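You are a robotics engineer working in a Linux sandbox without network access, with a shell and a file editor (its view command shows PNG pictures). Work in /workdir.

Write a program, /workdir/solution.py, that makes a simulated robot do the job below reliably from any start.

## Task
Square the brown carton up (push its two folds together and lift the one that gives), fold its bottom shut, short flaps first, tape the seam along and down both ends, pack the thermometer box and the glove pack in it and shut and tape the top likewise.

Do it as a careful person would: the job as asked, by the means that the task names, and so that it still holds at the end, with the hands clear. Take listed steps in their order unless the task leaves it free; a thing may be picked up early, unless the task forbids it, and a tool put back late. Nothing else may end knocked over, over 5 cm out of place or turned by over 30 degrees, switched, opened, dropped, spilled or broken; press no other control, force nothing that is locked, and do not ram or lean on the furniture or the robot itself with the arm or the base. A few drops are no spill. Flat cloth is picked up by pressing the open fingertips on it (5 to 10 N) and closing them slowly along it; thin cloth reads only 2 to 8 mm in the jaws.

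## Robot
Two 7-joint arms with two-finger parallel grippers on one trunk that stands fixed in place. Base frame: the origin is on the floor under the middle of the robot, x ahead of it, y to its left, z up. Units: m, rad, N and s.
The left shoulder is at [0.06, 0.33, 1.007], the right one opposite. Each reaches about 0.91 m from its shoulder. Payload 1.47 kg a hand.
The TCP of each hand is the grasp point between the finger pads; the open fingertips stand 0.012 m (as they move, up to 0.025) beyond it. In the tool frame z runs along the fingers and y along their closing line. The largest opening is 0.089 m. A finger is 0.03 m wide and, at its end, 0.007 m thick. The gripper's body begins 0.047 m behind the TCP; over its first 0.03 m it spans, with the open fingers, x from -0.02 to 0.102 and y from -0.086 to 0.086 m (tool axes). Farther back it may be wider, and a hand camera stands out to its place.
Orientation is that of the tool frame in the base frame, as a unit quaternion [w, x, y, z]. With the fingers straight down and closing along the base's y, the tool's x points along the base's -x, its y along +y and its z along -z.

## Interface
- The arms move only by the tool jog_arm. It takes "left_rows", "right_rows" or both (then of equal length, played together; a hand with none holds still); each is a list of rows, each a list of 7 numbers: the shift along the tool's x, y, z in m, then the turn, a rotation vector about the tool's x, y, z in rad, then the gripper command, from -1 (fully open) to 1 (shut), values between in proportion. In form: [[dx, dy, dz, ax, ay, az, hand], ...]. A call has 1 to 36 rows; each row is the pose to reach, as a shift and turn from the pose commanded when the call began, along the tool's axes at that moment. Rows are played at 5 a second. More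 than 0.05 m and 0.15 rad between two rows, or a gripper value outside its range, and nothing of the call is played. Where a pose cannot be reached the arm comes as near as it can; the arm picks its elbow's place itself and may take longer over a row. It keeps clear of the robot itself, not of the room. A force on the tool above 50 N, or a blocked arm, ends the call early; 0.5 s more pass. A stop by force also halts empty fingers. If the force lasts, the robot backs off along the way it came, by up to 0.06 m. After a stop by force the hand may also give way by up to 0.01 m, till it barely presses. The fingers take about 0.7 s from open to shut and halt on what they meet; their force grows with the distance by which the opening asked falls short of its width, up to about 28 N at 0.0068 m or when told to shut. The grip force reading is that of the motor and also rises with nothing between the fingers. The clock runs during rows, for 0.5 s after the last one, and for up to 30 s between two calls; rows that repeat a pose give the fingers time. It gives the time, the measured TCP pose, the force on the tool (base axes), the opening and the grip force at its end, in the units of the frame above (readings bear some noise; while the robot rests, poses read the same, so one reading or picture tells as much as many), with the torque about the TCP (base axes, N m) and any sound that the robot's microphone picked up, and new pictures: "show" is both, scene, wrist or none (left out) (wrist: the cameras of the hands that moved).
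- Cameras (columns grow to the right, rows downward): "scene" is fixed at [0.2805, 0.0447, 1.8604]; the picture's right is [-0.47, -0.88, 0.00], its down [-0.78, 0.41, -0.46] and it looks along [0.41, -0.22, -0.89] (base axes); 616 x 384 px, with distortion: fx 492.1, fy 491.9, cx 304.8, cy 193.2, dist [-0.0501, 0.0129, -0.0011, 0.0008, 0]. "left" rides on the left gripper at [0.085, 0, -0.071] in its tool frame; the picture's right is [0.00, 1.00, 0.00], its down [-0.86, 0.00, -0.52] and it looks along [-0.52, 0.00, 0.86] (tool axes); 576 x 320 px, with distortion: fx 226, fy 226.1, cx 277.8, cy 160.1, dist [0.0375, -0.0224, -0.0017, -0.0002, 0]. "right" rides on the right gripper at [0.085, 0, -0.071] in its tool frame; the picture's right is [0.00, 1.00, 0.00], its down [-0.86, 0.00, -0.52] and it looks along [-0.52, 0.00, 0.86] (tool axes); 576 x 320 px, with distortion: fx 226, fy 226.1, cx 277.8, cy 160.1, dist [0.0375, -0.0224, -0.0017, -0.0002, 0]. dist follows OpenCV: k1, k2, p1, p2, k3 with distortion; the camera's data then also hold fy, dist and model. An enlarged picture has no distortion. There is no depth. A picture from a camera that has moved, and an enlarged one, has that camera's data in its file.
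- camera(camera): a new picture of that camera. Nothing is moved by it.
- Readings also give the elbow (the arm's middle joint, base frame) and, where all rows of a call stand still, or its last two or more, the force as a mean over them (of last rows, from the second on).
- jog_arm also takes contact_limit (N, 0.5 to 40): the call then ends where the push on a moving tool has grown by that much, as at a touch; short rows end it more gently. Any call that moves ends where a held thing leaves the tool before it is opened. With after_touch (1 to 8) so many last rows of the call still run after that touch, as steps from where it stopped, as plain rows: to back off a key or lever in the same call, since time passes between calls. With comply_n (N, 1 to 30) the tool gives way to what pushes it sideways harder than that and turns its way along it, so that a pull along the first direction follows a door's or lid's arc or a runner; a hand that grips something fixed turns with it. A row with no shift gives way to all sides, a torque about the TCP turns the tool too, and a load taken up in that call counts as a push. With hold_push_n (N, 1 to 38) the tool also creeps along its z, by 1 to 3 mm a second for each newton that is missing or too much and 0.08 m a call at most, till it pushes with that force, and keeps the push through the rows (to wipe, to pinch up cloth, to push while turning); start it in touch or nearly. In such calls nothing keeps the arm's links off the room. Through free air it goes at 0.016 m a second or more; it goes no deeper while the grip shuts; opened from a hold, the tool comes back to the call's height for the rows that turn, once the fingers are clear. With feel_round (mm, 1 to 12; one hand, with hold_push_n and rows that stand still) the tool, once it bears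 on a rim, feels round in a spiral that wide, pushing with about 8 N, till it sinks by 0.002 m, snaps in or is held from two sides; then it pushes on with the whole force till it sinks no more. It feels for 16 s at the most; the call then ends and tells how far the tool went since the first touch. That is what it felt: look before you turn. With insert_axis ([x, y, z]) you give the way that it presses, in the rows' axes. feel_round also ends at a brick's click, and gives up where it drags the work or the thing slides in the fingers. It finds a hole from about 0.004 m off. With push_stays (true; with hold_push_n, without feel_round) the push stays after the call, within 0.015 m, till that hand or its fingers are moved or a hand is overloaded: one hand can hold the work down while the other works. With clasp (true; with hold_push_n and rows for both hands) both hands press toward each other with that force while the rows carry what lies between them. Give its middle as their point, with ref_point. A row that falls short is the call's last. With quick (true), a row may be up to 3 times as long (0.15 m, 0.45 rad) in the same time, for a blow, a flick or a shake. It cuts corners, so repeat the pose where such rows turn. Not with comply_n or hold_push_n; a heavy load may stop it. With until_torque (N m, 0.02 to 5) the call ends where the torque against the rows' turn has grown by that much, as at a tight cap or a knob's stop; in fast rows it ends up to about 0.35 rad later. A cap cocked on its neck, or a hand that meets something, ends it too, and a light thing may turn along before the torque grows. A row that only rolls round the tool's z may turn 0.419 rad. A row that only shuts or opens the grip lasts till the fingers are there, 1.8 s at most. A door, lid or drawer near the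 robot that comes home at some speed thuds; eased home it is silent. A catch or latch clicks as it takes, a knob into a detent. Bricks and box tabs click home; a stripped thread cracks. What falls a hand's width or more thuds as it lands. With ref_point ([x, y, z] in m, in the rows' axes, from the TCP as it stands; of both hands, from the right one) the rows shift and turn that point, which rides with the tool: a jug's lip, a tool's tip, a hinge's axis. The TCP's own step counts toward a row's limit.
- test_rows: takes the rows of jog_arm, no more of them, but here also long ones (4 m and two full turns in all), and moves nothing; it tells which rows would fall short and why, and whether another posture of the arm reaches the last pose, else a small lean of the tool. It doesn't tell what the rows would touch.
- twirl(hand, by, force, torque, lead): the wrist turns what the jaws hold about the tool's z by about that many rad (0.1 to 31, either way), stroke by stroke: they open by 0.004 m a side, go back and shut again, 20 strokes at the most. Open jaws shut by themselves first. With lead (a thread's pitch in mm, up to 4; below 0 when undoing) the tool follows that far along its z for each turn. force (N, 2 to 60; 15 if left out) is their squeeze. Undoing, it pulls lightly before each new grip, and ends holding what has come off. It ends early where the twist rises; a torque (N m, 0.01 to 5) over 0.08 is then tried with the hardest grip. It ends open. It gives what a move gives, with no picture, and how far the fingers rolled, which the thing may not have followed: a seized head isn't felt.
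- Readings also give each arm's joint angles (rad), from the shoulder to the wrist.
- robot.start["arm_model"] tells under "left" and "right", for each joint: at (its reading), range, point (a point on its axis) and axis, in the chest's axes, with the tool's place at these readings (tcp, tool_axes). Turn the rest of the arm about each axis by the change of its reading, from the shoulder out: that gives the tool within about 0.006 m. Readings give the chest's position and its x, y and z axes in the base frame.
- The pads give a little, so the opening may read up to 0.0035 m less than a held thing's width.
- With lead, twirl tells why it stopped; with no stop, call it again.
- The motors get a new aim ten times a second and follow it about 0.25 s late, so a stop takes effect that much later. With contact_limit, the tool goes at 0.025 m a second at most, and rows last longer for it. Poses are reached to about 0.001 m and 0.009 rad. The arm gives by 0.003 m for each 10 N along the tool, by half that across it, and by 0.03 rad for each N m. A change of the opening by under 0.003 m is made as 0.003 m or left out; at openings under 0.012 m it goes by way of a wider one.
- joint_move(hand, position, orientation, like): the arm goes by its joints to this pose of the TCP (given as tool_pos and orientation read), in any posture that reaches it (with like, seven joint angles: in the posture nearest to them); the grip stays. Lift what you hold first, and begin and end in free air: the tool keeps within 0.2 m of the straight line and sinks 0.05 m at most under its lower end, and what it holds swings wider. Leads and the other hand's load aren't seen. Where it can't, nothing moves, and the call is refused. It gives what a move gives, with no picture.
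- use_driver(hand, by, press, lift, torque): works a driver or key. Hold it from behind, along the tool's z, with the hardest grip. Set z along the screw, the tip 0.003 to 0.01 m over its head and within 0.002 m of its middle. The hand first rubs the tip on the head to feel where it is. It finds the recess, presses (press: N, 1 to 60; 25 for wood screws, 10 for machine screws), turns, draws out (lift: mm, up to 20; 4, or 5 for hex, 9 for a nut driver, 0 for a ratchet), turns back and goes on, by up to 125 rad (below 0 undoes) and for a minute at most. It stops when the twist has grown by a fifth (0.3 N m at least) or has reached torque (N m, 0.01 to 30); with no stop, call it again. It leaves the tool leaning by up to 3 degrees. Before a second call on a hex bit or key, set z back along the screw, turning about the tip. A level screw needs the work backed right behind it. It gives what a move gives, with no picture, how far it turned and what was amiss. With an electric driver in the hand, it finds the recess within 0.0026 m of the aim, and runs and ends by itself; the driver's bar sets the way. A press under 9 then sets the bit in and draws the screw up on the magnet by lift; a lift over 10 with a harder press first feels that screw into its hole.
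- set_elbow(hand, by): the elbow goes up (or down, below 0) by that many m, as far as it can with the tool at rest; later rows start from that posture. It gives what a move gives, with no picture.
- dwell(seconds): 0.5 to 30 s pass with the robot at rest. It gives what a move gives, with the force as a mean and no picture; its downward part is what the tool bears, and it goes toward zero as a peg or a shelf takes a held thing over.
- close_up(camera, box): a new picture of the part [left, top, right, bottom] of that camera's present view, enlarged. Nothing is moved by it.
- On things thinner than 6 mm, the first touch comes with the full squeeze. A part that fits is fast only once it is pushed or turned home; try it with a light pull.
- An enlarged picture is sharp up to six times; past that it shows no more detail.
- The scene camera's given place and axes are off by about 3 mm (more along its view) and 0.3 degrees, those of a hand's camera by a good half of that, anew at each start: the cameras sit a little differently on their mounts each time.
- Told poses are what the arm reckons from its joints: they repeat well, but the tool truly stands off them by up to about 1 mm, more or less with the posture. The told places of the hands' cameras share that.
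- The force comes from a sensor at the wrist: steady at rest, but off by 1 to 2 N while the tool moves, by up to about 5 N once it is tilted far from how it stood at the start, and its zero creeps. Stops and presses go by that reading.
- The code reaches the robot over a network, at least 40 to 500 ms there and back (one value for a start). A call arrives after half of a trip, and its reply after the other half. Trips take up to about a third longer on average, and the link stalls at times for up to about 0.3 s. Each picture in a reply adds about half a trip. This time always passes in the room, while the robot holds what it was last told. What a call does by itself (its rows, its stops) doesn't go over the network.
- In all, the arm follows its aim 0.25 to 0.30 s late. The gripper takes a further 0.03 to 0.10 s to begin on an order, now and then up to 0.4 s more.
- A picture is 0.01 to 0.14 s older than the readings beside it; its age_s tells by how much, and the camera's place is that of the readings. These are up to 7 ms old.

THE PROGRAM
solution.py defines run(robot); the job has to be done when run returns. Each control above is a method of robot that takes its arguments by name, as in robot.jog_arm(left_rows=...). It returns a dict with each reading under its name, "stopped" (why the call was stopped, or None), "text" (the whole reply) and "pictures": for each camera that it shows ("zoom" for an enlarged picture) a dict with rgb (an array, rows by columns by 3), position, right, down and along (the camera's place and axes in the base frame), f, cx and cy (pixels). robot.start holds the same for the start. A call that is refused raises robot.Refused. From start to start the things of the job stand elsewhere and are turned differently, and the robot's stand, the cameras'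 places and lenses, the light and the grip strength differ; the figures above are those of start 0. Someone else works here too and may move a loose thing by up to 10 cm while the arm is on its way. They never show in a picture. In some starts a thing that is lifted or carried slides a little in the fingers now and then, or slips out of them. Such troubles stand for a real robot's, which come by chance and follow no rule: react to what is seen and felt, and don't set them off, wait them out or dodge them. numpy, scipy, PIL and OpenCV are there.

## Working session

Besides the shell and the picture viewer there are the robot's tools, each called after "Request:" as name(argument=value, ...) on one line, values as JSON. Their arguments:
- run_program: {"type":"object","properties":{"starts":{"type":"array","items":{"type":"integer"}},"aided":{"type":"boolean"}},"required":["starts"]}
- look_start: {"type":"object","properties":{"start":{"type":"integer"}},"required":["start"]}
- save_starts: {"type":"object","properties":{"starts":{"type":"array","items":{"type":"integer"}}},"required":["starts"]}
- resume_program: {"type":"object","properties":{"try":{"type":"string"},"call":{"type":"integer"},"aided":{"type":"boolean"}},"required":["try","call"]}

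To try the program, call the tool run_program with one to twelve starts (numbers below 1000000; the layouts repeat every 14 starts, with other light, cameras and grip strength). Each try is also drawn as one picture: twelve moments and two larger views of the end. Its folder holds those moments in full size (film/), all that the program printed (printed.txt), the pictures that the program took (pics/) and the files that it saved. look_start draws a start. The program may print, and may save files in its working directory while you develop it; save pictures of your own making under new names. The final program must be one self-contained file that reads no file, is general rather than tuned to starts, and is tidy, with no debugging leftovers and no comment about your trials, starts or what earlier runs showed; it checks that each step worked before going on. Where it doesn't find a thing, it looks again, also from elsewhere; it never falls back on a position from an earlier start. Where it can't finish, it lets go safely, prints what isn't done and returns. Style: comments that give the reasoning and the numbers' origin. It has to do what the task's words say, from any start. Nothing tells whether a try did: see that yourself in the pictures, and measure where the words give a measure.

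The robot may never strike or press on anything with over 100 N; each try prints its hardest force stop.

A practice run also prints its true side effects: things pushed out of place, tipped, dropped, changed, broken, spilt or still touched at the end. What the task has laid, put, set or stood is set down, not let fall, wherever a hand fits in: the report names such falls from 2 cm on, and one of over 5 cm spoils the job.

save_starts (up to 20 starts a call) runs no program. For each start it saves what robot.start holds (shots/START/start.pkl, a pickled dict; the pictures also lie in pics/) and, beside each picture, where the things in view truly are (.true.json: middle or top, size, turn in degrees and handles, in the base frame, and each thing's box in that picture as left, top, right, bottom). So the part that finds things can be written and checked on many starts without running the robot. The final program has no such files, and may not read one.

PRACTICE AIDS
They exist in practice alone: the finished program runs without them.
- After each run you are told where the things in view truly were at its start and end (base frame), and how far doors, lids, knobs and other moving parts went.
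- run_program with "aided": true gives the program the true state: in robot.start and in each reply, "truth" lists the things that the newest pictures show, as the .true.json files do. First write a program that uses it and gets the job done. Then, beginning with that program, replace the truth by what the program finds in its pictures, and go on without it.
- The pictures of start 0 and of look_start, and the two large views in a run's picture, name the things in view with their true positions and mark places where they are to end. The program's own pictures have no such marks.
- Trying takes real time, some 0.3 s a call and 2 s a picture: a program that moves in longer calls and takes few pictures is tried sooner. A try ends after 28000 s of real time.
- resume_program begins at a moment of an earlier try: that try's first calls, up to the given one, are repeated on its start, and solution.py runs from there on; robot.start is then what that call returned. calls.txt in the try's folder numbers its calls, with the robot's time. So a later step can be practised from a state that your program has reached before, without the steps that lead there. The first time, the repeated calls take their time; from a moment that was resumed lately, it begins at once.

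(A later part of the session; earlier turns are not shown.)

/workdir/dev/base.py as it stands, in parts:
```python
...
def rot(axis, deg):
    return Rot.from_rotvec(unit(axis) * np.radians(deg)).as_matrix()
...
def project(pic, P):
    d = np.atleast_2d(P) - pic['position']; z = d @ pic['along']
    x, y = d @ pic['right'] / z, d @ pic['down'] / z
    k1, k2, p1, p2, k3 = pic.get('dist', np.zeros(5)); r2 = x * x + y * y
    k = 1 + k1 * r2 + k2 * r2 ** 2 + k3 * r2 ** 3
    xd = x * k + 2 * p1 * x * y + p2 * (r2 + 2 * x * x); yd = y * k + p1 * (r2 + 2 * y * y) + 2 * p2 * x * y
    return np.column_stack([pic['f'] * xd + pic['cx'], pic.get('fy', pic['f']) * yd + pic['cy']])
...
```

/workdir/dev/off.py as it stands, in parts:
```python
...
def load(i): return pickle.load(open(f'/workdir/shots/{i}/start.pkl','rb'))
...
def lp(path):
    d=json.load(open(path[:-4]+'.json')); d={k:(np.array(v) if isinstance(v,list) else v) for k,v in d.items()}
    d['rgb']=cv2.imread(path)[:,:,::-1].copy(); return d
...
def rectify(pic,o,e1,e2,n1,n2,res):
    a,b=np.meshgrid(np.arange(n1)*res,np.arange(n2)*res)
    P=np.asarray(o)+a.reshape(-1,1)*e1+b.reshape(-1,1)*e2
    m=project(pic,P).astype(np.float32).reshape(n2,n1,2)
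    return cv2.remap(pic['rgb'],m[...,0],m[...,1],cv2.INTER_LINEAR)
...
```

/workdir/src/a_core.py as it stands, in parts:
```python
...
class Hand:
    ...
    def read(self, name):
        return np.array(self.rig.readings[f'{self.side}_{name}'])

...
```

View /workdir/tmp/a.png

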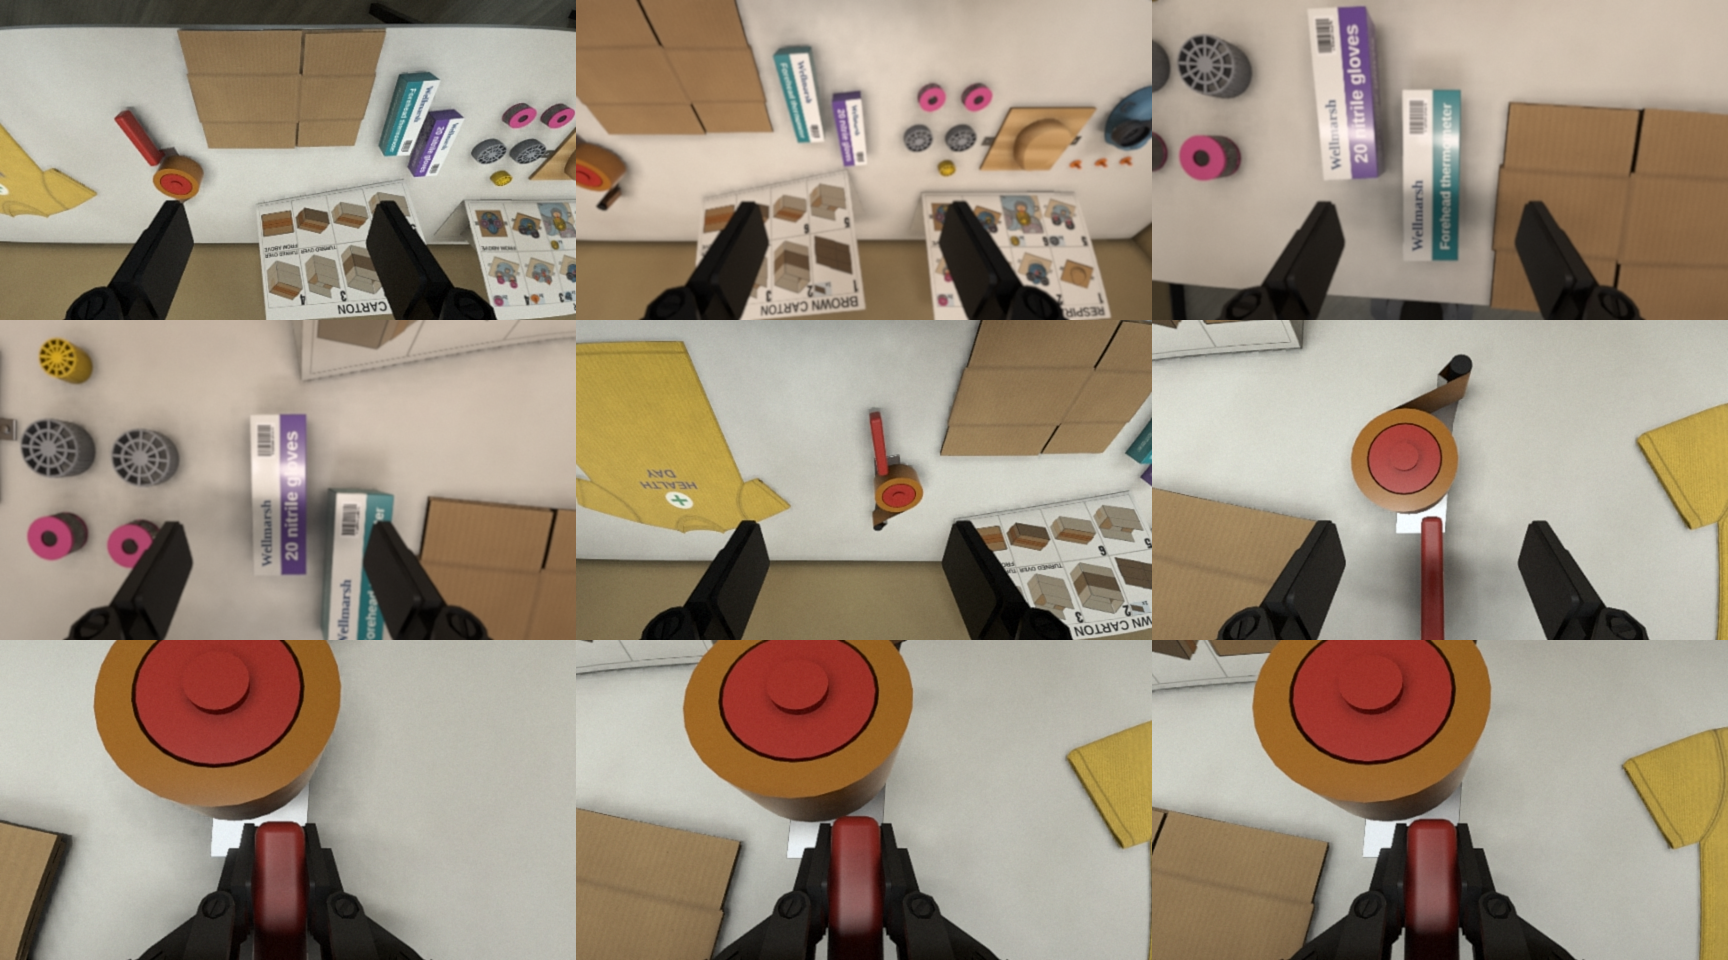

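```bash
cd /workdir; python3 - <<'E'
exec(open('dev/off.py').read())
ims=[]
for i in range(14):
    S=load(i); p=S['pictures']['scene']
    d=json.load(open(f'shots/{i}/pics/000_scene.true.json')); d=d if isinstance(d,list) else d.get('things',d)
    im=rectify(p,np.array([1.15,0.45,0.72]),-Y,-X,650,400,0.002)
    g=cv2.cvtColor(im,cv2.COLOR_RGB2GRAY).astype(float)
    es=[]
    for y0 in (0.3,0.1,0.02,-0.42,-0.55):
        c=int((0.45-y0)/0.002); col=g[:,c-8:c+8].mean(1); dd=col[3:]-col[:-3]; k=270+np.argmin(dd[270:370]); es.append(round(1.15-(k+1.5)*0.002,3))
    print(i,es,[(t['name'][:8],t['centre'],t['yaw']) for t in d if 'leaflet' in t['name'] and 'carton' in t['name']],[t['centre'][0] for t in d if t['name']=='pleated filter'][:1],{S['pictures'][c].get('model') for c in S['pictures']}, np.round(S['chest position'],3))
E
```

```text
0 [np.float64(0.559), np.float64(0.485), np.float64(0.485), np.float64(0.483), np.float64(0.485)] [] [0.65] {'radial'} [0.    0.    1.007]
1 [np.float64(0.607), np.float64(0.559), np.float64(0.487), np.float64(0.487), np.float64(0.487)] [] [0.65] {'radial'} [0.    0.    1.007]
2 [np.float64(0.489), np.float64(0.489), np.float64(0.489), np.float64(0.527), np.float64(0.489)] [] [0.65] {'radial'} [-0.    -0.     1.007]
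3 [np.float64(0.495), np.float64(0.495), np.float64(0.495), np.float64(0.493), np.float64(0.487)] [] [] {'radial'} [-0.    -0.     1.007]
4 [np.float64(0.489), np.float64(0.489), np.float64(0.489), np.float64(0.489), np.float64(0.601)] [] [0.65] {'radial'} [-0.    -0.     1.007]
5 [np.float64(0.511), np.float64(0.539), np.float64(0.539), np.float64(0.537), np.float64(0.539)] [] [0.7] {'radial'} [ 0.    -0.     1.007]
6 [np.float64(0.569), np.float64(0.489), np.float64(0.489), np.float64(0.491), np.float64(0.491)] [] [0.65] {'radial'} [-0.    -0.     1.007]
7 [np.float64(0.483), np.float64(0.567), np.float64(0.495), np.float64(0.553), np.float64(0.549)] [] [0.65] {'radial'} [ 0.    -0.     1.007]
8 [np.float64(0.555), np.float64(0.487), np.float64(0.487), np.float64(0.567), np.float64(0.489)] [] [0.65] {'radial'} [-0.     0.     1.007]
9 [np.float64(0.579), np.float64(0.539), np.float64(0.539), np.float64(0.537), np.float64(0.465)] [] [0.7] {'radial'} [-0.    -0.     1.007]
10 [np.float64(0.493), np.float64(0.493), np.float64(0.493), np.float64(0.409), np.float64(0.409)] [] [0.65] {'radial'} [-0.     0.     1.007]
11 [np.float64(0.501), np.float64(0.487), np.float64(0.487), np.float64(0.523), np.float64(0.519)] [] [0.65] {'radial'} [0.    0.    1.007]
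12 [np.float64(0.491), np.float64(0.491), np.float64(0.495), np.float64(0.493), np.float64(0.607)] [] [0.65] {'radial'} [-0.    -0.     1.007]
13 [np.float64(0.607), np.float64(0.539), np.float64(0.539), np.float64(0.539), np.float64(0.541)] [] [0.7] {'radial'} [ 0.    -0.     1.007]
```

```bash
cd /workdir; for d in runs/0{08,09,10,11,12,13}_*; do echo "== $d"; cut -c1-150 $d/printed.txt | tail -22; done | tail -75
```

```text
fold t=23 | l p=[ 0.6044 -0.0287  0.7515] e=[0.2 1.5 1.3] a=0.0 F=[-0.1  0.3  0.8] w=0.0451 | r p=[ 0.6038 -0.396   0.7441] e=[0. 0. 0.] a=0.0 F=[ 0. 
 FL [-0.3 -0.2  0.7] FR [ 0.2 -0.9  0.9] bBf=0 bTf=0 bw=178 fBf=0 fTf=0 lBf=0 lTf=0 lw=2 C=[0.605, -0.136, 0.722] yaw=-90.0 tilt=0
3 FL [0.2 1.  0.6] FR [-0.1 -0.6 -0.3] bBf=0 bTf=0 bw=178 fBf=0 fTf=0 lBf=0 lTf=0 lw=2 rBf=-0 rTf=-0 rw=2 C=[0.605, -0.135, 0.722] yaw=-90.0 tilt=0
6 FL [0.  2.  1.1] FR [ 0.3 -2.7 -0.5] bBf=0 bTf=0 bw=178 fBf=0 fTf=0 lBf=0 lTf=0 lw=2 rBf=-0 rTf=-0 rw=2 C=[0.605, -0.135, 0.724] yaw=-90.0 tilt=1
10 FL [0.  2.4 1.2] FR [ 0.  -3.3 -0.4] bBf=0 bTf=0 bw=178 fBf=0 fTf=0 lBf=0 lTf=0 lw=2 rBf=-0 rTf=-0 rw=2 C=[0.605, -0.134, 0.727] yaw=-90.0 tilt=3
20 FL [0.  3.5 2.5] FR [ 0.2 -5.4  0.2] bBf=0 bTf=0 bw=178 fBf=0 fTf=0 lBf=0 lTf=0 lw=2 rBf=-0 rTf=-0 rw=2 C=[0.605, -0.131, 0.734] yaw=-91.0 tilt=6
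40 FL [0.  7.4 6.9] FR [ -0.2 -11.3   2. ] bBf=0 bTf=0 bw=178 fBf=0 fTf=0 lBf=0 lTf=0 lw=2 rBf=-0 rTf=-0 rw=2 C=[0.607, -0.116, 0.746] yaw=-91.0 tilt=
60 FL [ 0.3 15.1 12.6] FR [ -0.8 -22.6   5.7] bBf=0 bTf=0 bw=178 fBf=0 fTf=0 lBf=0 lTf=0 lw=2 rBf=-0 rTf=-0 rw=2 C=[0.61, -0.095, 0.755] yaw=-91.0 til
80 FL [ 1.6 16.6 13. ] FR [ -0.2 -21.3   3.6] bBf=0 bTf=0 bw=178 fBf=0 fTf=-0 lBf=0 lTf=0 lw=2 rBf=-0 rTf=-0 rw=2 C=[0.611, -0.051, 0.759] yaw=-92.0 t
STOP stopped in row 4 (left hand): the held thing left the tool; the comman
90 FL [0.5 0.1 0.7] FR [ 0.  -1.  -0.2] bBf=0 bTf=0 bw=178 fBf=-0 fTf=-0 lBf=0 lTf=1 lw=2 rBf=-0 rTf=-0 rw=2 C=[0.609, -0.027, 0.757] yaw=-91.0 tilt=1
100 FL [ 0.3 -0.2  2.5] FR [-0.1 -0.1 -0.1] bBf=0 bTf=0 bw=178 fBf=0 fTf=-0 lBf=0 lTf=0 lw=2 rBf=0 rTf=0 rw=2 C=[0.608, -0.033, 0.722] yaw=-92.0 tilt=
back FL [ 0.3 -0.2  2.6] FR [-0.1 -0.1 -0.1] bBf=0 bTf=0 bw=178 fBf=0 fTf=-0 lBf=0 lTf=0 lw=2 rBf=0 rTf=0 rw=2 C=[0.608, -0.033, 0.722] yaw=-92.0 tilt
back FL [ 0.4 -0.3  2.6] FR [-0.1  0.  -0.1] bBf=0 bTf=0 bw=178 fBf=0 fTf=0 lBf=0 lTf=0 lw=2 rBf=0 rTf=0 rw=2 C=[0.608, -0.033, 0.722] yaw=-92.0 tilt=
back FL [ 0.3 -0.2  2.8] FR [-0.1  0.   0.1] bBf=0 bTf=0 bw=178 fBf=0 fTf=0 lBf=0 lTf=0 lw=2 rBf=0 rTf=0 rw=2 C=[0.608, -0.033, 0.722] yaw=-92.0 tilt=
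back FL [0.6 0.  2.8] FR [ 0.  -0.1  0. ] bBf=0 bTf=0 bw=178 fBf=0 fTf=0 lBf=0 lTf=0 lw=2 rBf=0 rTf=0 rw=2 C=[0.608, -0.033, 0.722] yaw=-92.0 tilt=0
 FL [ 0.3 -0.1  2.7] FR [0.  0.  0.1] bBf=0 bTf=0 bw=178 fBf=0 fTf=0 lBf=0 lTf=0 lw=2 rBf=0 rTf=0 rw=2 C=[0.608, -0.033, 0.722] yaw=-92.0 tilt=0
== runs/010_start6
STOP stopped in row 10 (right hand): the force on the tool changed by as mu
0.3773413976430382
 FL [0.  2.5 0.2] FR [ 0.2 -3.1  0.5] bw=178 lw=2 C=[0.619, -0.156, 0.722] yaw=-89.0 tilt=0
 FL [-0.3  2.9  0.3] FR [ 0.2 -2.6 -0.1] bw=178 lw=2 C=[0.619, -0.156, 0.724] yaw=-89.0 tilt=1
0 FL [-0.2  2.9  0.4] FR [-0.1 -3.7 -0.3] bw=178 lw=2 C=[0.619, -0.156, 0.724] yaw=-89.0 tilt=1
1 FL [-0.3  3.7  0.7] FR [ 0.2 -4.5 -0.3] bw=178 lw=2 C=[0.619, -0.155, 0.724] yaw=-89.0 tilt=1
2 FL [-0.5  4.   0.7] FR [ 0.5 -4.6 -0.3] bw=178 lw=2 C=[0.619, -0.155, 0.725] yaw=-89.0 tilt=2
3 FL [-0.5  4.5  0.8] FR [ 0.6 -5.1 -0.2] bw=178 lw=2 C=[0.619, -0.154, 0.725] yaw=-89.0 tilt=2
4 FL [-0.5  5.3  1.1] FR [ 0.5 -5.9 -0.3] bw=178 lw=2 C=[0.619, -0.154, 0.726] yaw=-89.0 tilt=2
5 FL [-0.6  5.7  1.3] FR [ 0.2 -6.5  0.1] bw=178 lw=2 C=[0.619, -0.153, 0.726] yaw=-89.0 tilt=2
6 FL [-0.7  6.3  1.4] FR [ 0.6 -7.3  0.1] bw=178 lw=2 C=[0.619, -0.153, 0.726] yaw=-89.0 tilt=2
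7 FL [-0.9  6.6  1.6] FR [ 0.4 -7.7  0. ] bw=178 lw=2 C=[0.619, -0.153, 0.727] yaw=-89.0 tilt=3
8 FL [-0.9  7.2  1.7] FR [ 0.9 -8.5  0. ] bw=178 lw=2 C=[0.619, -0.152, 0.727] yaw=-89.0 tilt=3
9 FL [-1.1  7.4  1.8] FR [ 0.8 -8.9  0.3] bw=178 lw=2 C=[0.619, -0.152, 0.727] yaw=-89.0 tilt=3
10 FL [-1.   7.9  1.9] FR [ 0.6 -9.5  0.3] bw=178 lw=2 C=[0.62, -0.152, 0.727] yaw=-89.0 tilt=3
11 FL [-1.1  8.5  2.2] FR [  0.5 -10.4   0.4] bw=178 lw=2 C=[0.62, -0.151, 0.728] yaw=-89.0 tilt=3
12 FL [-1.1  8.9  2.3] FR [  0.6 -10.4   0.3] bw=178 lw=2 C=[0.62, -0.151, 0.728] yaw=-89.0 tilt=3
13 FL [-1.2  9.1  2.3] FR [  0.7 -10.8   0.4] bw=178 lw=2 C=[0.62, -0.151, 0.728] yaw=-89.0 tilt=4
== runs/011_start6
0 FL [-2.5 13.1  3.8] FR [  0.8 -14.3   0.6] bw=178 lw=2 C=[0.62, -0.151, 0.728] yaw=-89.0 tilt=4
    [array([0.1, 2.9, 0. ]), array([-0.3, -2.9,  0.7])]
1 FL [-3.9 17.2  5.3] FR [  0.7 -17.6   1.1] bw=178 lw=2 C=[0.62, -0.15, 0.729] yaw=-89.0 tilt=4
    [array([ 0.4,  6. , -0.2]), array([ 0.5, -5.5,  1.7])]
2 FL [-5.7 21.4  7.4] FR [  1.  -20.4   1.1] bw=178 lw=2 C=[0.62, -0.151, 0.729] yaw=-90.0 tilt=4
    [array([ 1.2,  8.7, -0.2]), array([-0.3, -8.5,  1.7])]
3 FL [-6.5 25.4  8.6] FR [  1.  -23.6   1.3] bw=178 lw=2 C=[0.621, -0.151, 0.729] yaw=-90.0 tilt=4
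    [array([ 1.7, 11.5, -0.2]), array([ -0.1, -11.5,   2.1])]
4 FL [-7.1 28.9  9.4] FR [  0.9 -26.9   1.6] bw=178 lw=2 C=[0.621, -0.151, 0.729] yaw=-90.0 tilt=4
    [array([ 2.1, 14.3, -0.4]), array([  0.2, -14.4,   2.5])]
5 FL [-7.7 32.6 10.6] FR [  1.2 -30.3   1.9] bw=178 lw=2 C=[0.622, -0.151, 0.729] yaw=-90.0 tilt=4
    [array([ 3.2, 16.7, -0.4]), array([  0.2, -17.6,   2.6])]
6 FL [-8.4 36.2 11.9] FR [  0.9 -33.7   2.1] bw=178 lw=2 C=[0.622, -0.151, 0.729] yaw=-90.0 tilt=4
    [array([ 3.4, 19.5, -0.2]), array([  0.1, -20.8,   3.4])]
7 FL [-9.3 39.1 13. ] FR [  1.  -37.1   2.7] bw=178 lw=2 C=[0.623, -0.151, 0.729] yaw=-90.0 tilt=4
    [array([ 4. , 22.2, -0.2]), array([  0. , -23.9,   3.5])]
== runs/012_start6
trial 5 0.0035 13 0.0092
[-2.6  2.2  2.6  0. ] [ 3.9 10.1] 2.0
[-6.  -0.9  6.4 -0.5] [ 6.7 15.2] 2.0
[-10.1  -0.9  10.1  -0.5] [ 6.  15.8] 2.2
[-13.9  -0.6  13.9   0.3] [ 4.1 16.6] 4.8
== runs/013_start6
8 [-12.4   1.2  12.3   0.1] [ 3.9 23.8] 7.7 bw=172 lw=8 C=[0.619, -0.161, 0.722] yaw=-89.0 tilt=0
12 [-10.2   1.1  10.9   0.2] [ 3.8 33.2] 9.1 bw=171 lw=9 C=[0.62, -0.161, 0.724] yaw=-89.0 tilt=1
20 [-9.2  0.7 10.6  0.8] [ 3.9 52.1] 9.1 bw=171 lw=9 C=[0.619, -0.16, 0.729] yaw=-89.0 tilt=4
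30 [-10.2   0.9  10.6   1.6] [ 3.5 75.6] 15.5 bw=164 lw=16 C=[0.619, -0.158, 0.732] yaw=-89.0 tilt=6
45 [-6.4 -0.5  5.4  2.4] [  3.8 104.7] 45.6 bw=134 lw=46 C=[0.619, -0.162, 0.722] yaw=-89.0 tilt=0
60 [-4.4 -0.7  3.5  2.4] [  3.7 127.6] 62.5 bw=118 lw=62 C=[0.618, -0.164, 0.722] yaw=-89.0 tilt=0
75 [-8.8  0.3  8.5  0.3] [  4.4 140.5] 75.6 bw=104 lw=76 C=[0.619, -0.165, 0.723] yaw=-90.0 tilt=0
90 [-20.1   1.3  20.8   0.6] [  5.4 146. ] 99.1 bw=81 lw=99 C=[0.622, -0.199, 0.725] yaw=-90.0 tilt=0
80 [-7.  -0.3  6.8  2.4] [  4.8 144.3] 95.3 bw=85 lw=95 rw=95 C=[0.619, -0.204, 0.722] yaw=-89.0 tilt=0
70 [-0.2  0.   1.6  8.2] [  6.3 143.3] 87.5 bw=92 lw=88 rw=88 C=[0.621, -0.203, 0.722] yaw=-89.0 tilt=0
60 [-0.2  0.   5.3 17.9] [  6.5 139. ] 76.6 bw=103 lw=77 rw=77 C=[0.621, -0.203, 0.722] yaw=-89.0 tilt=0
STOP stopped in row 4 (right hand): the held thing left the tool; the comma
50 [-0.6 -0.1  1.1  0.8] [  5.9 113.7] 51.6 bw=128 lw=52 rw=52 C=[0.619, -0.165, 0.722] yaw=-89.0 tilt=0
40 [ 0.2 -0.1  0.3 -0.2] [ 5.9 94.4] 46.7 bw=133 lw=47 rw=47 C=[0.619, -0.165, 0.722] yaw=-89.0 tilt=0
wait [-0.1 -0.1  0.2 -0.1] [ 5.9 94.6] 46.7 bw=133 lw=47 rw=47 C=[0.619, -0.165, 0.722] yaw=-89.0 tilt=0
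```

```bash
cd /workdir; for d in runs/0{19,20,21,22,23,24}_*; do if grep -q "amax\|lpinch" $d/solution.py; then echo "== $d"; cut -c1-250 $d/printed.txt | sed 's/[a-z][BT]f=-\?[0-3] //g' | tail -17; fi; done | tail -42
```

```text
120 [ 2.7  0.9 -2.6 -0.2] bw=60 lw=120 rw=120 C=[0.681, -0.094, 0.841] yaw=161.0 tilt=90
150 [ 16.9  11.5 -16.7 -11. ] bw=46 lw=134 rw=134 C=[0.677, -0.089, 0.841] yaw=162.0 tilt=90
90 [-0.3 -6.1  0.5  6.3] bw=95 lw=85 rw=85 C=[0.704, -0.099, 0.842] yaw=162.0 tilt=90
 t=180 | l p=[ 0.7775 -0.1229  0.9403] e=[ 3.5  0.2 -1.7] a=0.9 F=[-3.3 -8.2  0.1] w=0.0039 | r p=[ 0.6161 -0.221   0.938 ] e=[-7.6 -0.6  0.9] a=1.1 F=[ 2.8  8.  -1.2] w=0.0035
rest FL [ 0.3  0.  -0.2] FR [-0.7  0.  -0.8] bw=95 lw=85 rw=85 C=[0.706, -0.11, 0.842] yaw=160.0 tilt=88
rest10 FL [ 0.3 -0.1 -0.1] FR [-0.7 -0.1 -0.8] bw=95 lw=85 rw=85 C=[0.706, -0.11, 0.842] yaw=160.0 tilt=88
== runs/022_start6
-0.01 0.055 [ 6.2 10.  -1.4] bBf=16 bw=125 fBf=-27 fTf=4 lw=55 rBf=-6 rw=55 C=[0.668, -0.059, 0.841] yaw=160.0 tilt=90
0.02 0.05 [ 2.3 10.1 -2.7] bBf=31 bw=110 fBf=-27 fTf=4 lw=70 rBf=-8 rw=70 C=[0.667, -0.059, 0.842] yaw=159.0 tilt=90
0.035 0.03 [2.9 3.5 4.8] bBf=50 bTf=4 bw=102 fBf=-28 lw=78 rBf=-10 rw=78 C=[0.663, -0.063, 0.841] yaw=159.0 tilt=90
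0.035 0.003 [-1.4 -3.6 10.8] bBf=75 bTf=10 bw=101 fBf=-29 lw=79 rBf=-24 rw=79 C=[0.658, -0.069, 0.841] yaw=159.0 tilt=90
STOP stopped in row 2 (right hand): the held thing left the tool; the comma
0.035 -0.015 [-3.4 -0.6 -4.9] bBf=81 bw=97 fBf=-28 lw=83 rBf=-24 rw=83 C=[0.656, -0.069, 0.841] yaw=158.0 tilt=90
STOP stopped in row 6 (right hand): the force on the tool passed its limit 
0.033 -0.03 [-2.4 -0.8 -7.3] bBf=92 bw=93 fBf=-28 lw=87 rBf=-17 rw=87 C=[0.655, -0.071, 0.841] yaw=157.0 tilt=90
rest FL [0.8 0.7 2.3] FR [ 0.1 -0.1  0.2] bBf=47 bw=96 fBf=-26 lw=84 rBf=-16 rw=84 C=[0.654, -0.072, 0.841] yaw=158.0 tilt=88
pre t=230 | l p=[ 0.6617 -0.049   0.9354] e=[-4.5 -2.6  0.8] a=2.5 F=[0.5 1.3 2.6] w=0.0035 | r p=[ 0.7787 -0.1995  0.9714] e=[-0.5  0.2 -1.3] a=0.3 F=[-0.1  0.6  0.1] w=0.0000
-0.01 0.055 [0.1 0.3 0.3] bBf=47 bw=96 fBf=-26 lw=84 rBf=-16 rw=84 C=[0.654, -0.073, 0.842] yaw=158.0 tilt=87
0.02 0.05 [0.  0.3 0.2] bBf=47 bw=96 fBf=-26 lw=84 rBf=-16 rw=84 C=[0.654, -0.073, 0.842] yaw=158.0 tilt=87
0.035 0.03 [-0.2  0.5  0.3] bBf=47 bw=96 fBf=-26 lw=84 rBf=-16 rw=84 C=[0.654, -0.073, 0.842] yaw=158.0 tilt=87
0.035 0.003 [-0.2  0.3  0. ] bBf=47 bw=96 fBf=-26 lw=84 rBf=-16 rw=84 C=[0.654, -0.073, 0.842] yaw=158.0 tilt=87
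0.035 -0.015 [-0.2  0.4  0. ] bBf=47 bw=96 fBf=-26 lw=84 rBf=-16 rw=84 C=[0.654, -0.073, 0.842] yaw=158.0 tilt=87
0.033 -0.03 [0.1 0.3 0.4] bBf=47 bw=96 fBf=-26 lw=84 rBf=-16 rw=84 C=[0.654, -0.073, 0.842] yaw=158.0 tilt=87
rest FL [0.3 1.3 2.5] FR [-0.2  0.6  1.3] bBf=47 bw=96 fBf=-26 lw=84 rBf=-16 rw=84 C=[0.654, -0.073, 0.842] yaw=158.0 tilt=87
== runs/023_start6
lpinch t=205 | l p=[ 0.6577 -0.0694  0.9411] e=[-0.3 -0.4  0.1] a=0.2 F=[0.4 0.2 0.1] w=0.0035 | r p=[ 0.565  -0.1871  0.9369] e=[0.1 0.  0.1] a=0.3 F=[-0.8 -0.3 -0.5] w=0.0035
bent FL [ 1.1 -0.3  1.8] FR [-0.6  0.4  1.3] bw=97 fBf=-28 lw=83 rw=83 C=[0.659, -0.069, 0.841] yaw=160.0 tilt=90
let go FL [ 0.5 -0.1  0. ] FR [-0.6 -0.3  0. ] bw=106 fBf=-14 lw=74 rw=74 C=[0.654, -0.082, 0.84] yaw=160.0 tilt=74
-0.01 0.055 [-0.1  0.6 -0.2] bw=100 fBf=-14 lw=80 rw=80 C=[0.654, -0.082, 0.842] yaw=160.0 tilt=75
0.02 0.05 [ 0.9 -0.   0. ] bw=83 fBf=-15 lw=97 rw=97 C=[0.654, -0.082, 0.842] yaw=161.0 tilt=75
0.035 0.03 [ 1.1 -0.   0.5] bw=72 fBf=-16 lw=108 rw=108 C=[0.655, -0.081, 0.841] yaw=161.0 tilt=77
0.035 0.003 [-0.1  3.5  9.5] bw=69 fBf=-20 fTf=7 lw=111 rw=111 C=[0.657, -0.075, 0.839] yaw=160.0 tilt=81
0.035 -0.015 [-0.4  6.9 19.7] bw=67 fBf=-23 fTf=17 lw=113 rBf=5 rTf=-4 rw=113 C=[0.658, -0.071, 0.837] yaw=160.0 tilt=85
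0.033 -0.03 [ 2.4 13.1 39.8] bw=66 fBf=-23 fTf=18 lw=114 rBf=4 rTf=-5 rw=114 C=[0.659, -0.071, 0.836] yaw=160.0 tilt=85
rest FL [ 0.2 -0.3  0. ] FR [0.2 0.  0.3] bw=93 fBf=-14 fTf=5 lw=87 rw=87 C=[0.654, -0.083, 0.842] yaw=160.0 tilt=74
-0.01 0.055 [ 0.3  0.4 -0.1] bw=97 fBf=-14 fTf=5 lw=83 rw=83 C=[0.654, -0.083, 0.842] yaw=160.0 tilt=74
0.02 0.05 [0.2 0.3 0.4] bw=112 fBf=-16 fTf=5 lw=68 rw=68 C=[0.654, -0.081, 0.841] yaw=160.0 tilt=76
0.035 0.03 [1.1 0.3 0.6] bw=124 fBf=-18 fTf=5 lBf=4 lw=56 rw=56 C=[0.655, -0.08, 0.841] yaw=160.0 tilt=78
0.035 0.003 [-0.1  0.7  9.7] bw=126 fBf=-19 fTf=7 lBf=10 lw=54 rw=54 C=[0.655, -0.078, 0.839] yaw=160.0 tilt=80
0.035 -0.015 [-3.8  1.9 15.2] bw=127 fBf=-21 fTf=12 lBf=19 lTf=-5 lw=53 rw=53 C=[0.656, -0.076, 0.838] yaw=161.0 tilt=82
0.033 -0.03 [-11.1   3.1  26.7] bw=126 fBf=-21 fTf=18 lBf=23 lTf=-8 lw=54 rw=54 C=[0.658, -0.072, 0.837] yaw=161.0 tilt=83
rest FL [ 0.3  0.  -0.2] FR [-0.1  0.   0.2] bw=112 fBf=-14 fTf=6 lBf=8 lw=68 rw=68 C=[0.654, -0.082, 0.842] yaw=160.0 tilt=75
```

```bash
cd /workdir; d=$(grep -l "amax" runs/0[12]*/solution.py | head -1); d=$(dirname $d); echo $d; cut -c1-200 $d/printed.txt | sed 's/[a-z][BT]f=-\?[0-3] //g' | head -13; d=$(grep -l "lpinch" runs/0[12]*/solution.py | sed -n 2p); d=$(dirname $d); echo $d; cut -c1-130 $d/printed.txt | sed 's/[a-z][BT]f=-\?[0-3] //g' | tail -13
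```

```text
runs/021_start6
rest FL [ 0.5 -0.1 -0.2] FR [-0.8 -0.4 -1.3] bw=106 lw=74 rw=74 C=[0.695, -0.093, 0.842] yaw=160.0 tilt=89
rest10 FL [ 0.4 -0.2 -0.1] FR [-0.9 -0.3 -1.4] bw=106 lw=74 rw=74 C=[0.695, -0.093, 0.842] yaw=160.0 tilt=89
90 [ 1.5 -0.7 -1.4  0.6] bw=91 lw=89 rw=89 C=[0.691, -0.088, 0.842] yaw=161.0 tilt=90
120 [ 4.2 -0.3 -4.1 -0.1] bw=61 lw=119 rw=119 C=[0.67, -0.086, 0.842] yaw=161.0 tilt=90
135 [ 6.9  1.3 -6.6 -0.8] bw=47 lw=133 rw=133 C=[0.661, -0.087, 0.842] yaw=161.0 tilt=90
90 [ 1.1 -0.3 -1.2  0.3] bw=90 lw=90 rw=90 C=[0.69, -0.089, 0.842] yaw=161.0 tilt=90
 t=152 | l p=[ 0.7575 -0.1132  0.9404] e=[-0.2 -0.8 -1.6] a=0.3 F=[-0.5 -3.2  0. ] w=0.0035 | r p=[ 0.6116 -0.2135  0.9371] e=[-0.   1.6  0. ] a=0.2 F=[ 0.2  2.9 -0.6] w=0.0035
rest FL [ 0.2 -0.1 -0.2] FR [-0.7  0.1 -1.2] bw=95 lw=85 rw=85 C=[0.703, -0.098, 0.842] yaw=160.0 tilt=88
rest10 FL [ 0.1  0.  -0.2] FR [-0.8  0.2 -1.2] bw=96 lw=84 rw=84 C=[0.703, -0.098, 0.842] yaw=160.0 tilt=88
90 [ 1.2  0.  -0.6 -0.1] bw=90 lw=90 rw=90 C=[0.703, -0.096, 0.841] yaw=160.0 tilt=90
120 [ 2.7  0.9 -2.6 -0.2] bw=60 lw=120 rw=120 C=[0.681, -0.094, 0.841] yaw=161.0 tilt=90
150 [ 16.9  11.5 -16.7 -11. ] bw=46 lw=134 rw=134 C=[0.677, -0.089, 0.841] yaw=162.0 tilt=90
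90 [-0.3 -6.1  0.5  6.3] bw=95 lw=85 rw=85 C=[0.704, -0.099, 0.842] yaw=162.0 tilt=90
runs/019_start6
[-0.389 -0.099  0.061  2.717  2.117  1.283  2.012] [ 0.1687 -0.2177  0.2158  2.3092 -0.598   0.658   1.1462]
[-0.117 -0.286  0.482  2.246 -0.403  0.717  0.981]
turned t=89 | l p=[0.6131 0.1614 0.9978] e=[ 0.  -0.1  0. ] a=0.0 F=[ 0.4 -0.1 -0.1] w=0.0449 | r p=[ 0.54   -0.1937  0.9558] e=[ 
 FL [ 0.4 -0.1 -0.1] FR [-0.5  0.1 -0.8] bw=132 lw=48 rw=48 C=[0.696, -0.139, 0.858] yaw=160.0 tilt=89
STOP stopped in row 7 (right hand): the force on the tool changed by as muc
down t=92 | l p=[0.6131 0.1615 0.9978] e=[0. 0. 0.] a=0.0 F=[ 0.4 -0.2  0. ] w=0.0449 | r p=[ 0.5395 -0.1936  0.9371] e=[0. 0. 0.]
[ 0.5396 -0.1937  0.936 ]
 FL [ 0.4 -0.2  0. ] FR [-0.4  0.1  0. ] bw=133 lw=47 rw=47 C=[0.696, -0.138, 0.841] yaw=160.0 tilt=90
EXC TypeError("unsupported operand type(s) for -: 'NoneType' and 'float'") [('run', 215), ('main', 202), ('goq', 141), ('fk', 109)
```

```bash
cd /workdir; python3 - <<'E'
exec(open('dev/off.py').read())
def hsv(p):
    rgb=cv2.GaussianBlur(p['rgb'],(0,0),0.7).astype(np.float32); lo=rgb.min(2); ok=rgb.max(2)<250
    white=rgb[ok&(lo>=np.percentile(lo[ok],85))].mean(0)
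    return cv2.cvtColor(rgb/white,cv2.COLOR_RGB2HSV),white
def at(p,H,P):
    uv=project(p,np.array(P,float)).round().astype(int); h,w=H.shape[:2]; uv=uv[(uv[:,0]>=0)&(uv[:,0]<w)&(uv[:,1]>=0)&(uv[:,1]<h)]
    if not len(uv): return '-'
    m=np.median(H[uv[:,1],uv[:,0]],0); return '%3.0f %.2f %.2f'%tuple(m)
g=np.array([(a,b) for a in np.linspace(-1,1,7) for b in np.linspace(-1,1,7)])
for i in range(14):
    p=load(i)['pictures']['scene']; H,w=hsv(p)
    d=json.load(open(f'shots/{i}/pics/000_scene.true.json')); T={t['name']:t for t in (d if isinstance(d,list) else d.get('things',d))}
    out=f'{i:2d} w={w.round()}'
    t=T.get('brown carton') or T.get('brown carton left wall')
    out+=' C '+(at(p,H,[np.array(t['centre'])+[a*.04,b*.04,0.005] for a,b in g]) if t else '-')
    for nm in ('thermometer box','glove pack'):
        t=T[nm]; a_=rot(Z,t['yaw'])@X; b_=np.cross(Z,a_)
        out+=' | '+at(p,H,[np.array(t['centre'])+.07*a*a_+(-.005+.002*b)*b_+.02*Z for a,b in g])
    out+=' | floor '+at(p,H,[[0.45+.01*a,-.1+.3*b,.72] for a,b in g])+' | table '+at(p,H,[[0.6+.02*a,-.1+.6*b,.72] for a,b in g])
    print(out)
log=pickle.load(open('runs/048_start4/log.pkl','rb'))
for k,pts in ((7,[(300,150),(250,160),(215,140),(280,260),(275,260),(500,130)]),(8,[(160,70),(110,70),(230,165),(280,260),(262,260)]),(4,[(290,110),(300,160),(300,240),(215,60),(225,120),(450,150)]),(2,[(400,85),(440,118),(100,5),(500,290),(130,130),(178,183)])):
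    p=log[k][2]['pictures'][log[k][1]]; H,w=hsv(p); print(k,w.round(),[ '%3.0f %.2f %.2f'%tuple(H[y,x]) for x,y in pts])
p=lp('runs/044_start6/pics/403_left.png'); H,w=hsv(p); print(w.round(),[ '%3.0f %.2f %.2f'%tuple(H[y,x]) for x,y in [(230,130),(275,110),(270,172),(225,200),(100,50),(50,310),(300,60)]])
p=lp('runs/044_start6/pics/400_right.png'); H,w=hsv(p); print(w.round(),[ '%3.0f %.2f %.2f'%tuple(H[y,x]) for x,y in [(230,130),(275,110),(270,160),(200,185),(50,300),(500,270),(260,90)]])
E
```

```text
 0 w=[218. 205. 182.] C  32 0.41 0.73 | 190 0.36 0.85 | 259 0.29 0.90 | floor  43 0.24 0.24 | table 188 0.01 0.94
 1 w=[189. 180. 164.] C  32 0.40 0.65 | 188 0.40 0.68 | 258 0.25 0.86 | floor  51 0.17 0.26 | table 173 0.02 0.92
 2 w=[237. 217. 197.] C  33 0.43 0.70 | 188 0.47 0.75 | 263 0.30 0.89 | floor  40 0.30 0.23 | table  40 0.04 0.98
 3 w=[216. 209. 194.] C  32 0.40 0.71 | 190 0.38 0.74 | 258 0.31 0.72 | floor  48 0.22 0.25 | table 217 0.03 0.81
 4 w=[222. 217. 207.] C  32 0.40 0.72 | 192 0.23 1.02 | 259 0.21 1.02 | floor  52 0.09 0.39 | table  37 0.02 0.96
 5 w=[211. 206. 198.] C  32 0.40 0.69 | 190 0.44 0.75 | 257 0.26 0.87 | floor  48 0.09 0.45 | table  35 0.04 0.88
 6 w=[197. 191. 187.] C  32 0.39 0.60 | 191 0.45 0.68 | 258 0.29 0.81 | floor  47 0.21 0.20 | table  56 0.02 0.85
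 7 w=[204. 196. 186.] C  32 0.42 0.69 | 187 0.42 0.69 | 260 0.32 0.78 | floor  43 0.26 0.23 | table  38 0.04 0.93
 8 w=[170. 163. 147.] C  32 0.42 0.68 | 188 0.33 0.96 | 259 0.21 1.04 | floor  51 0.11 0.39 | table  41 0.03 0.92
 9 w=[228. 222. 213.] C  33 0.41 0.71 | 188 0.37 0.84 | 260 0.19 0.98 | floor  49 0.13 0.33 | table 190 0.04 0.71
10 w=[218. 217. 206.] C  32 0.41 0.67 | 188 0.42 0.74 | 258 0.21 0.84 | floor  49 0.17 0.26 | table  46 0.04 0.77
11 w=[183. 187. 178.] C  32 0.41 0.70 | 189 0.35 0.80 | 261 0.23 0.87 | floor  44 0.23 0.29 | table  39 0.05 0.88
12 w=[240. 226. 204.] C  34 0.40 0.76 | 189 0.45 0.75 | 258 0.27 0.87 | floor  48 0.09 0.50 | table  63 0.03 0.86
13 w=[213. 190. 166.] C  32 0.42 0.71 | 187 0.43 0.75 | 258 0.28 0.90 | floor  45 0.12 0.50 | table  40 0.02 0.95
7 [213. 214. 203.] [' 30 0.64 0.75', '  0 0.49 0.83', ' 23 0.71 0.50', '  3 0.75 0.39', '  2 0.62 0.40', ' 44 0.59 0.90']
8 [202. 203. 194.] ['  3 0.70 0.79', ' 32 0.76 0.75', ' 27 0.39 0.54', '357 0.40 0.64', '  2 0.60 0.43']
4 [211. 197. 183.] ['191 0.29 0.83', '192 0.25 0.87', '188 0.64 0.42', '262 0.46 0.71', '271 0.06 0.46', ' 32 0.41 0.69']
2 [203. 203. 194.] ['179 0.28 0.39', '258 0.41 0.53', ' 59 0.08 0.31', '325 0.01 1.00', '  2 0.60 0.79', '  4 0.76 0.68']
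[211. 218. 222.] [' 34 0.41 0.27', ' 33 0.68 0.31', ' 34 0.36 0.49', ' 31 0.37 0.60', ' 77 0.11 0.27', ' 42 0.32 0.46', ' 65 0.16 0.28']
[180. 181. 181.] [' 32 0.47 0.47', ' 27 0.61 0.51', ' 29 0.44 0.28', ' 31 0.41 0.62', ' 44 0.34 0.33', '180 0.50 0.01', ' 39 0.07 0.37']
```

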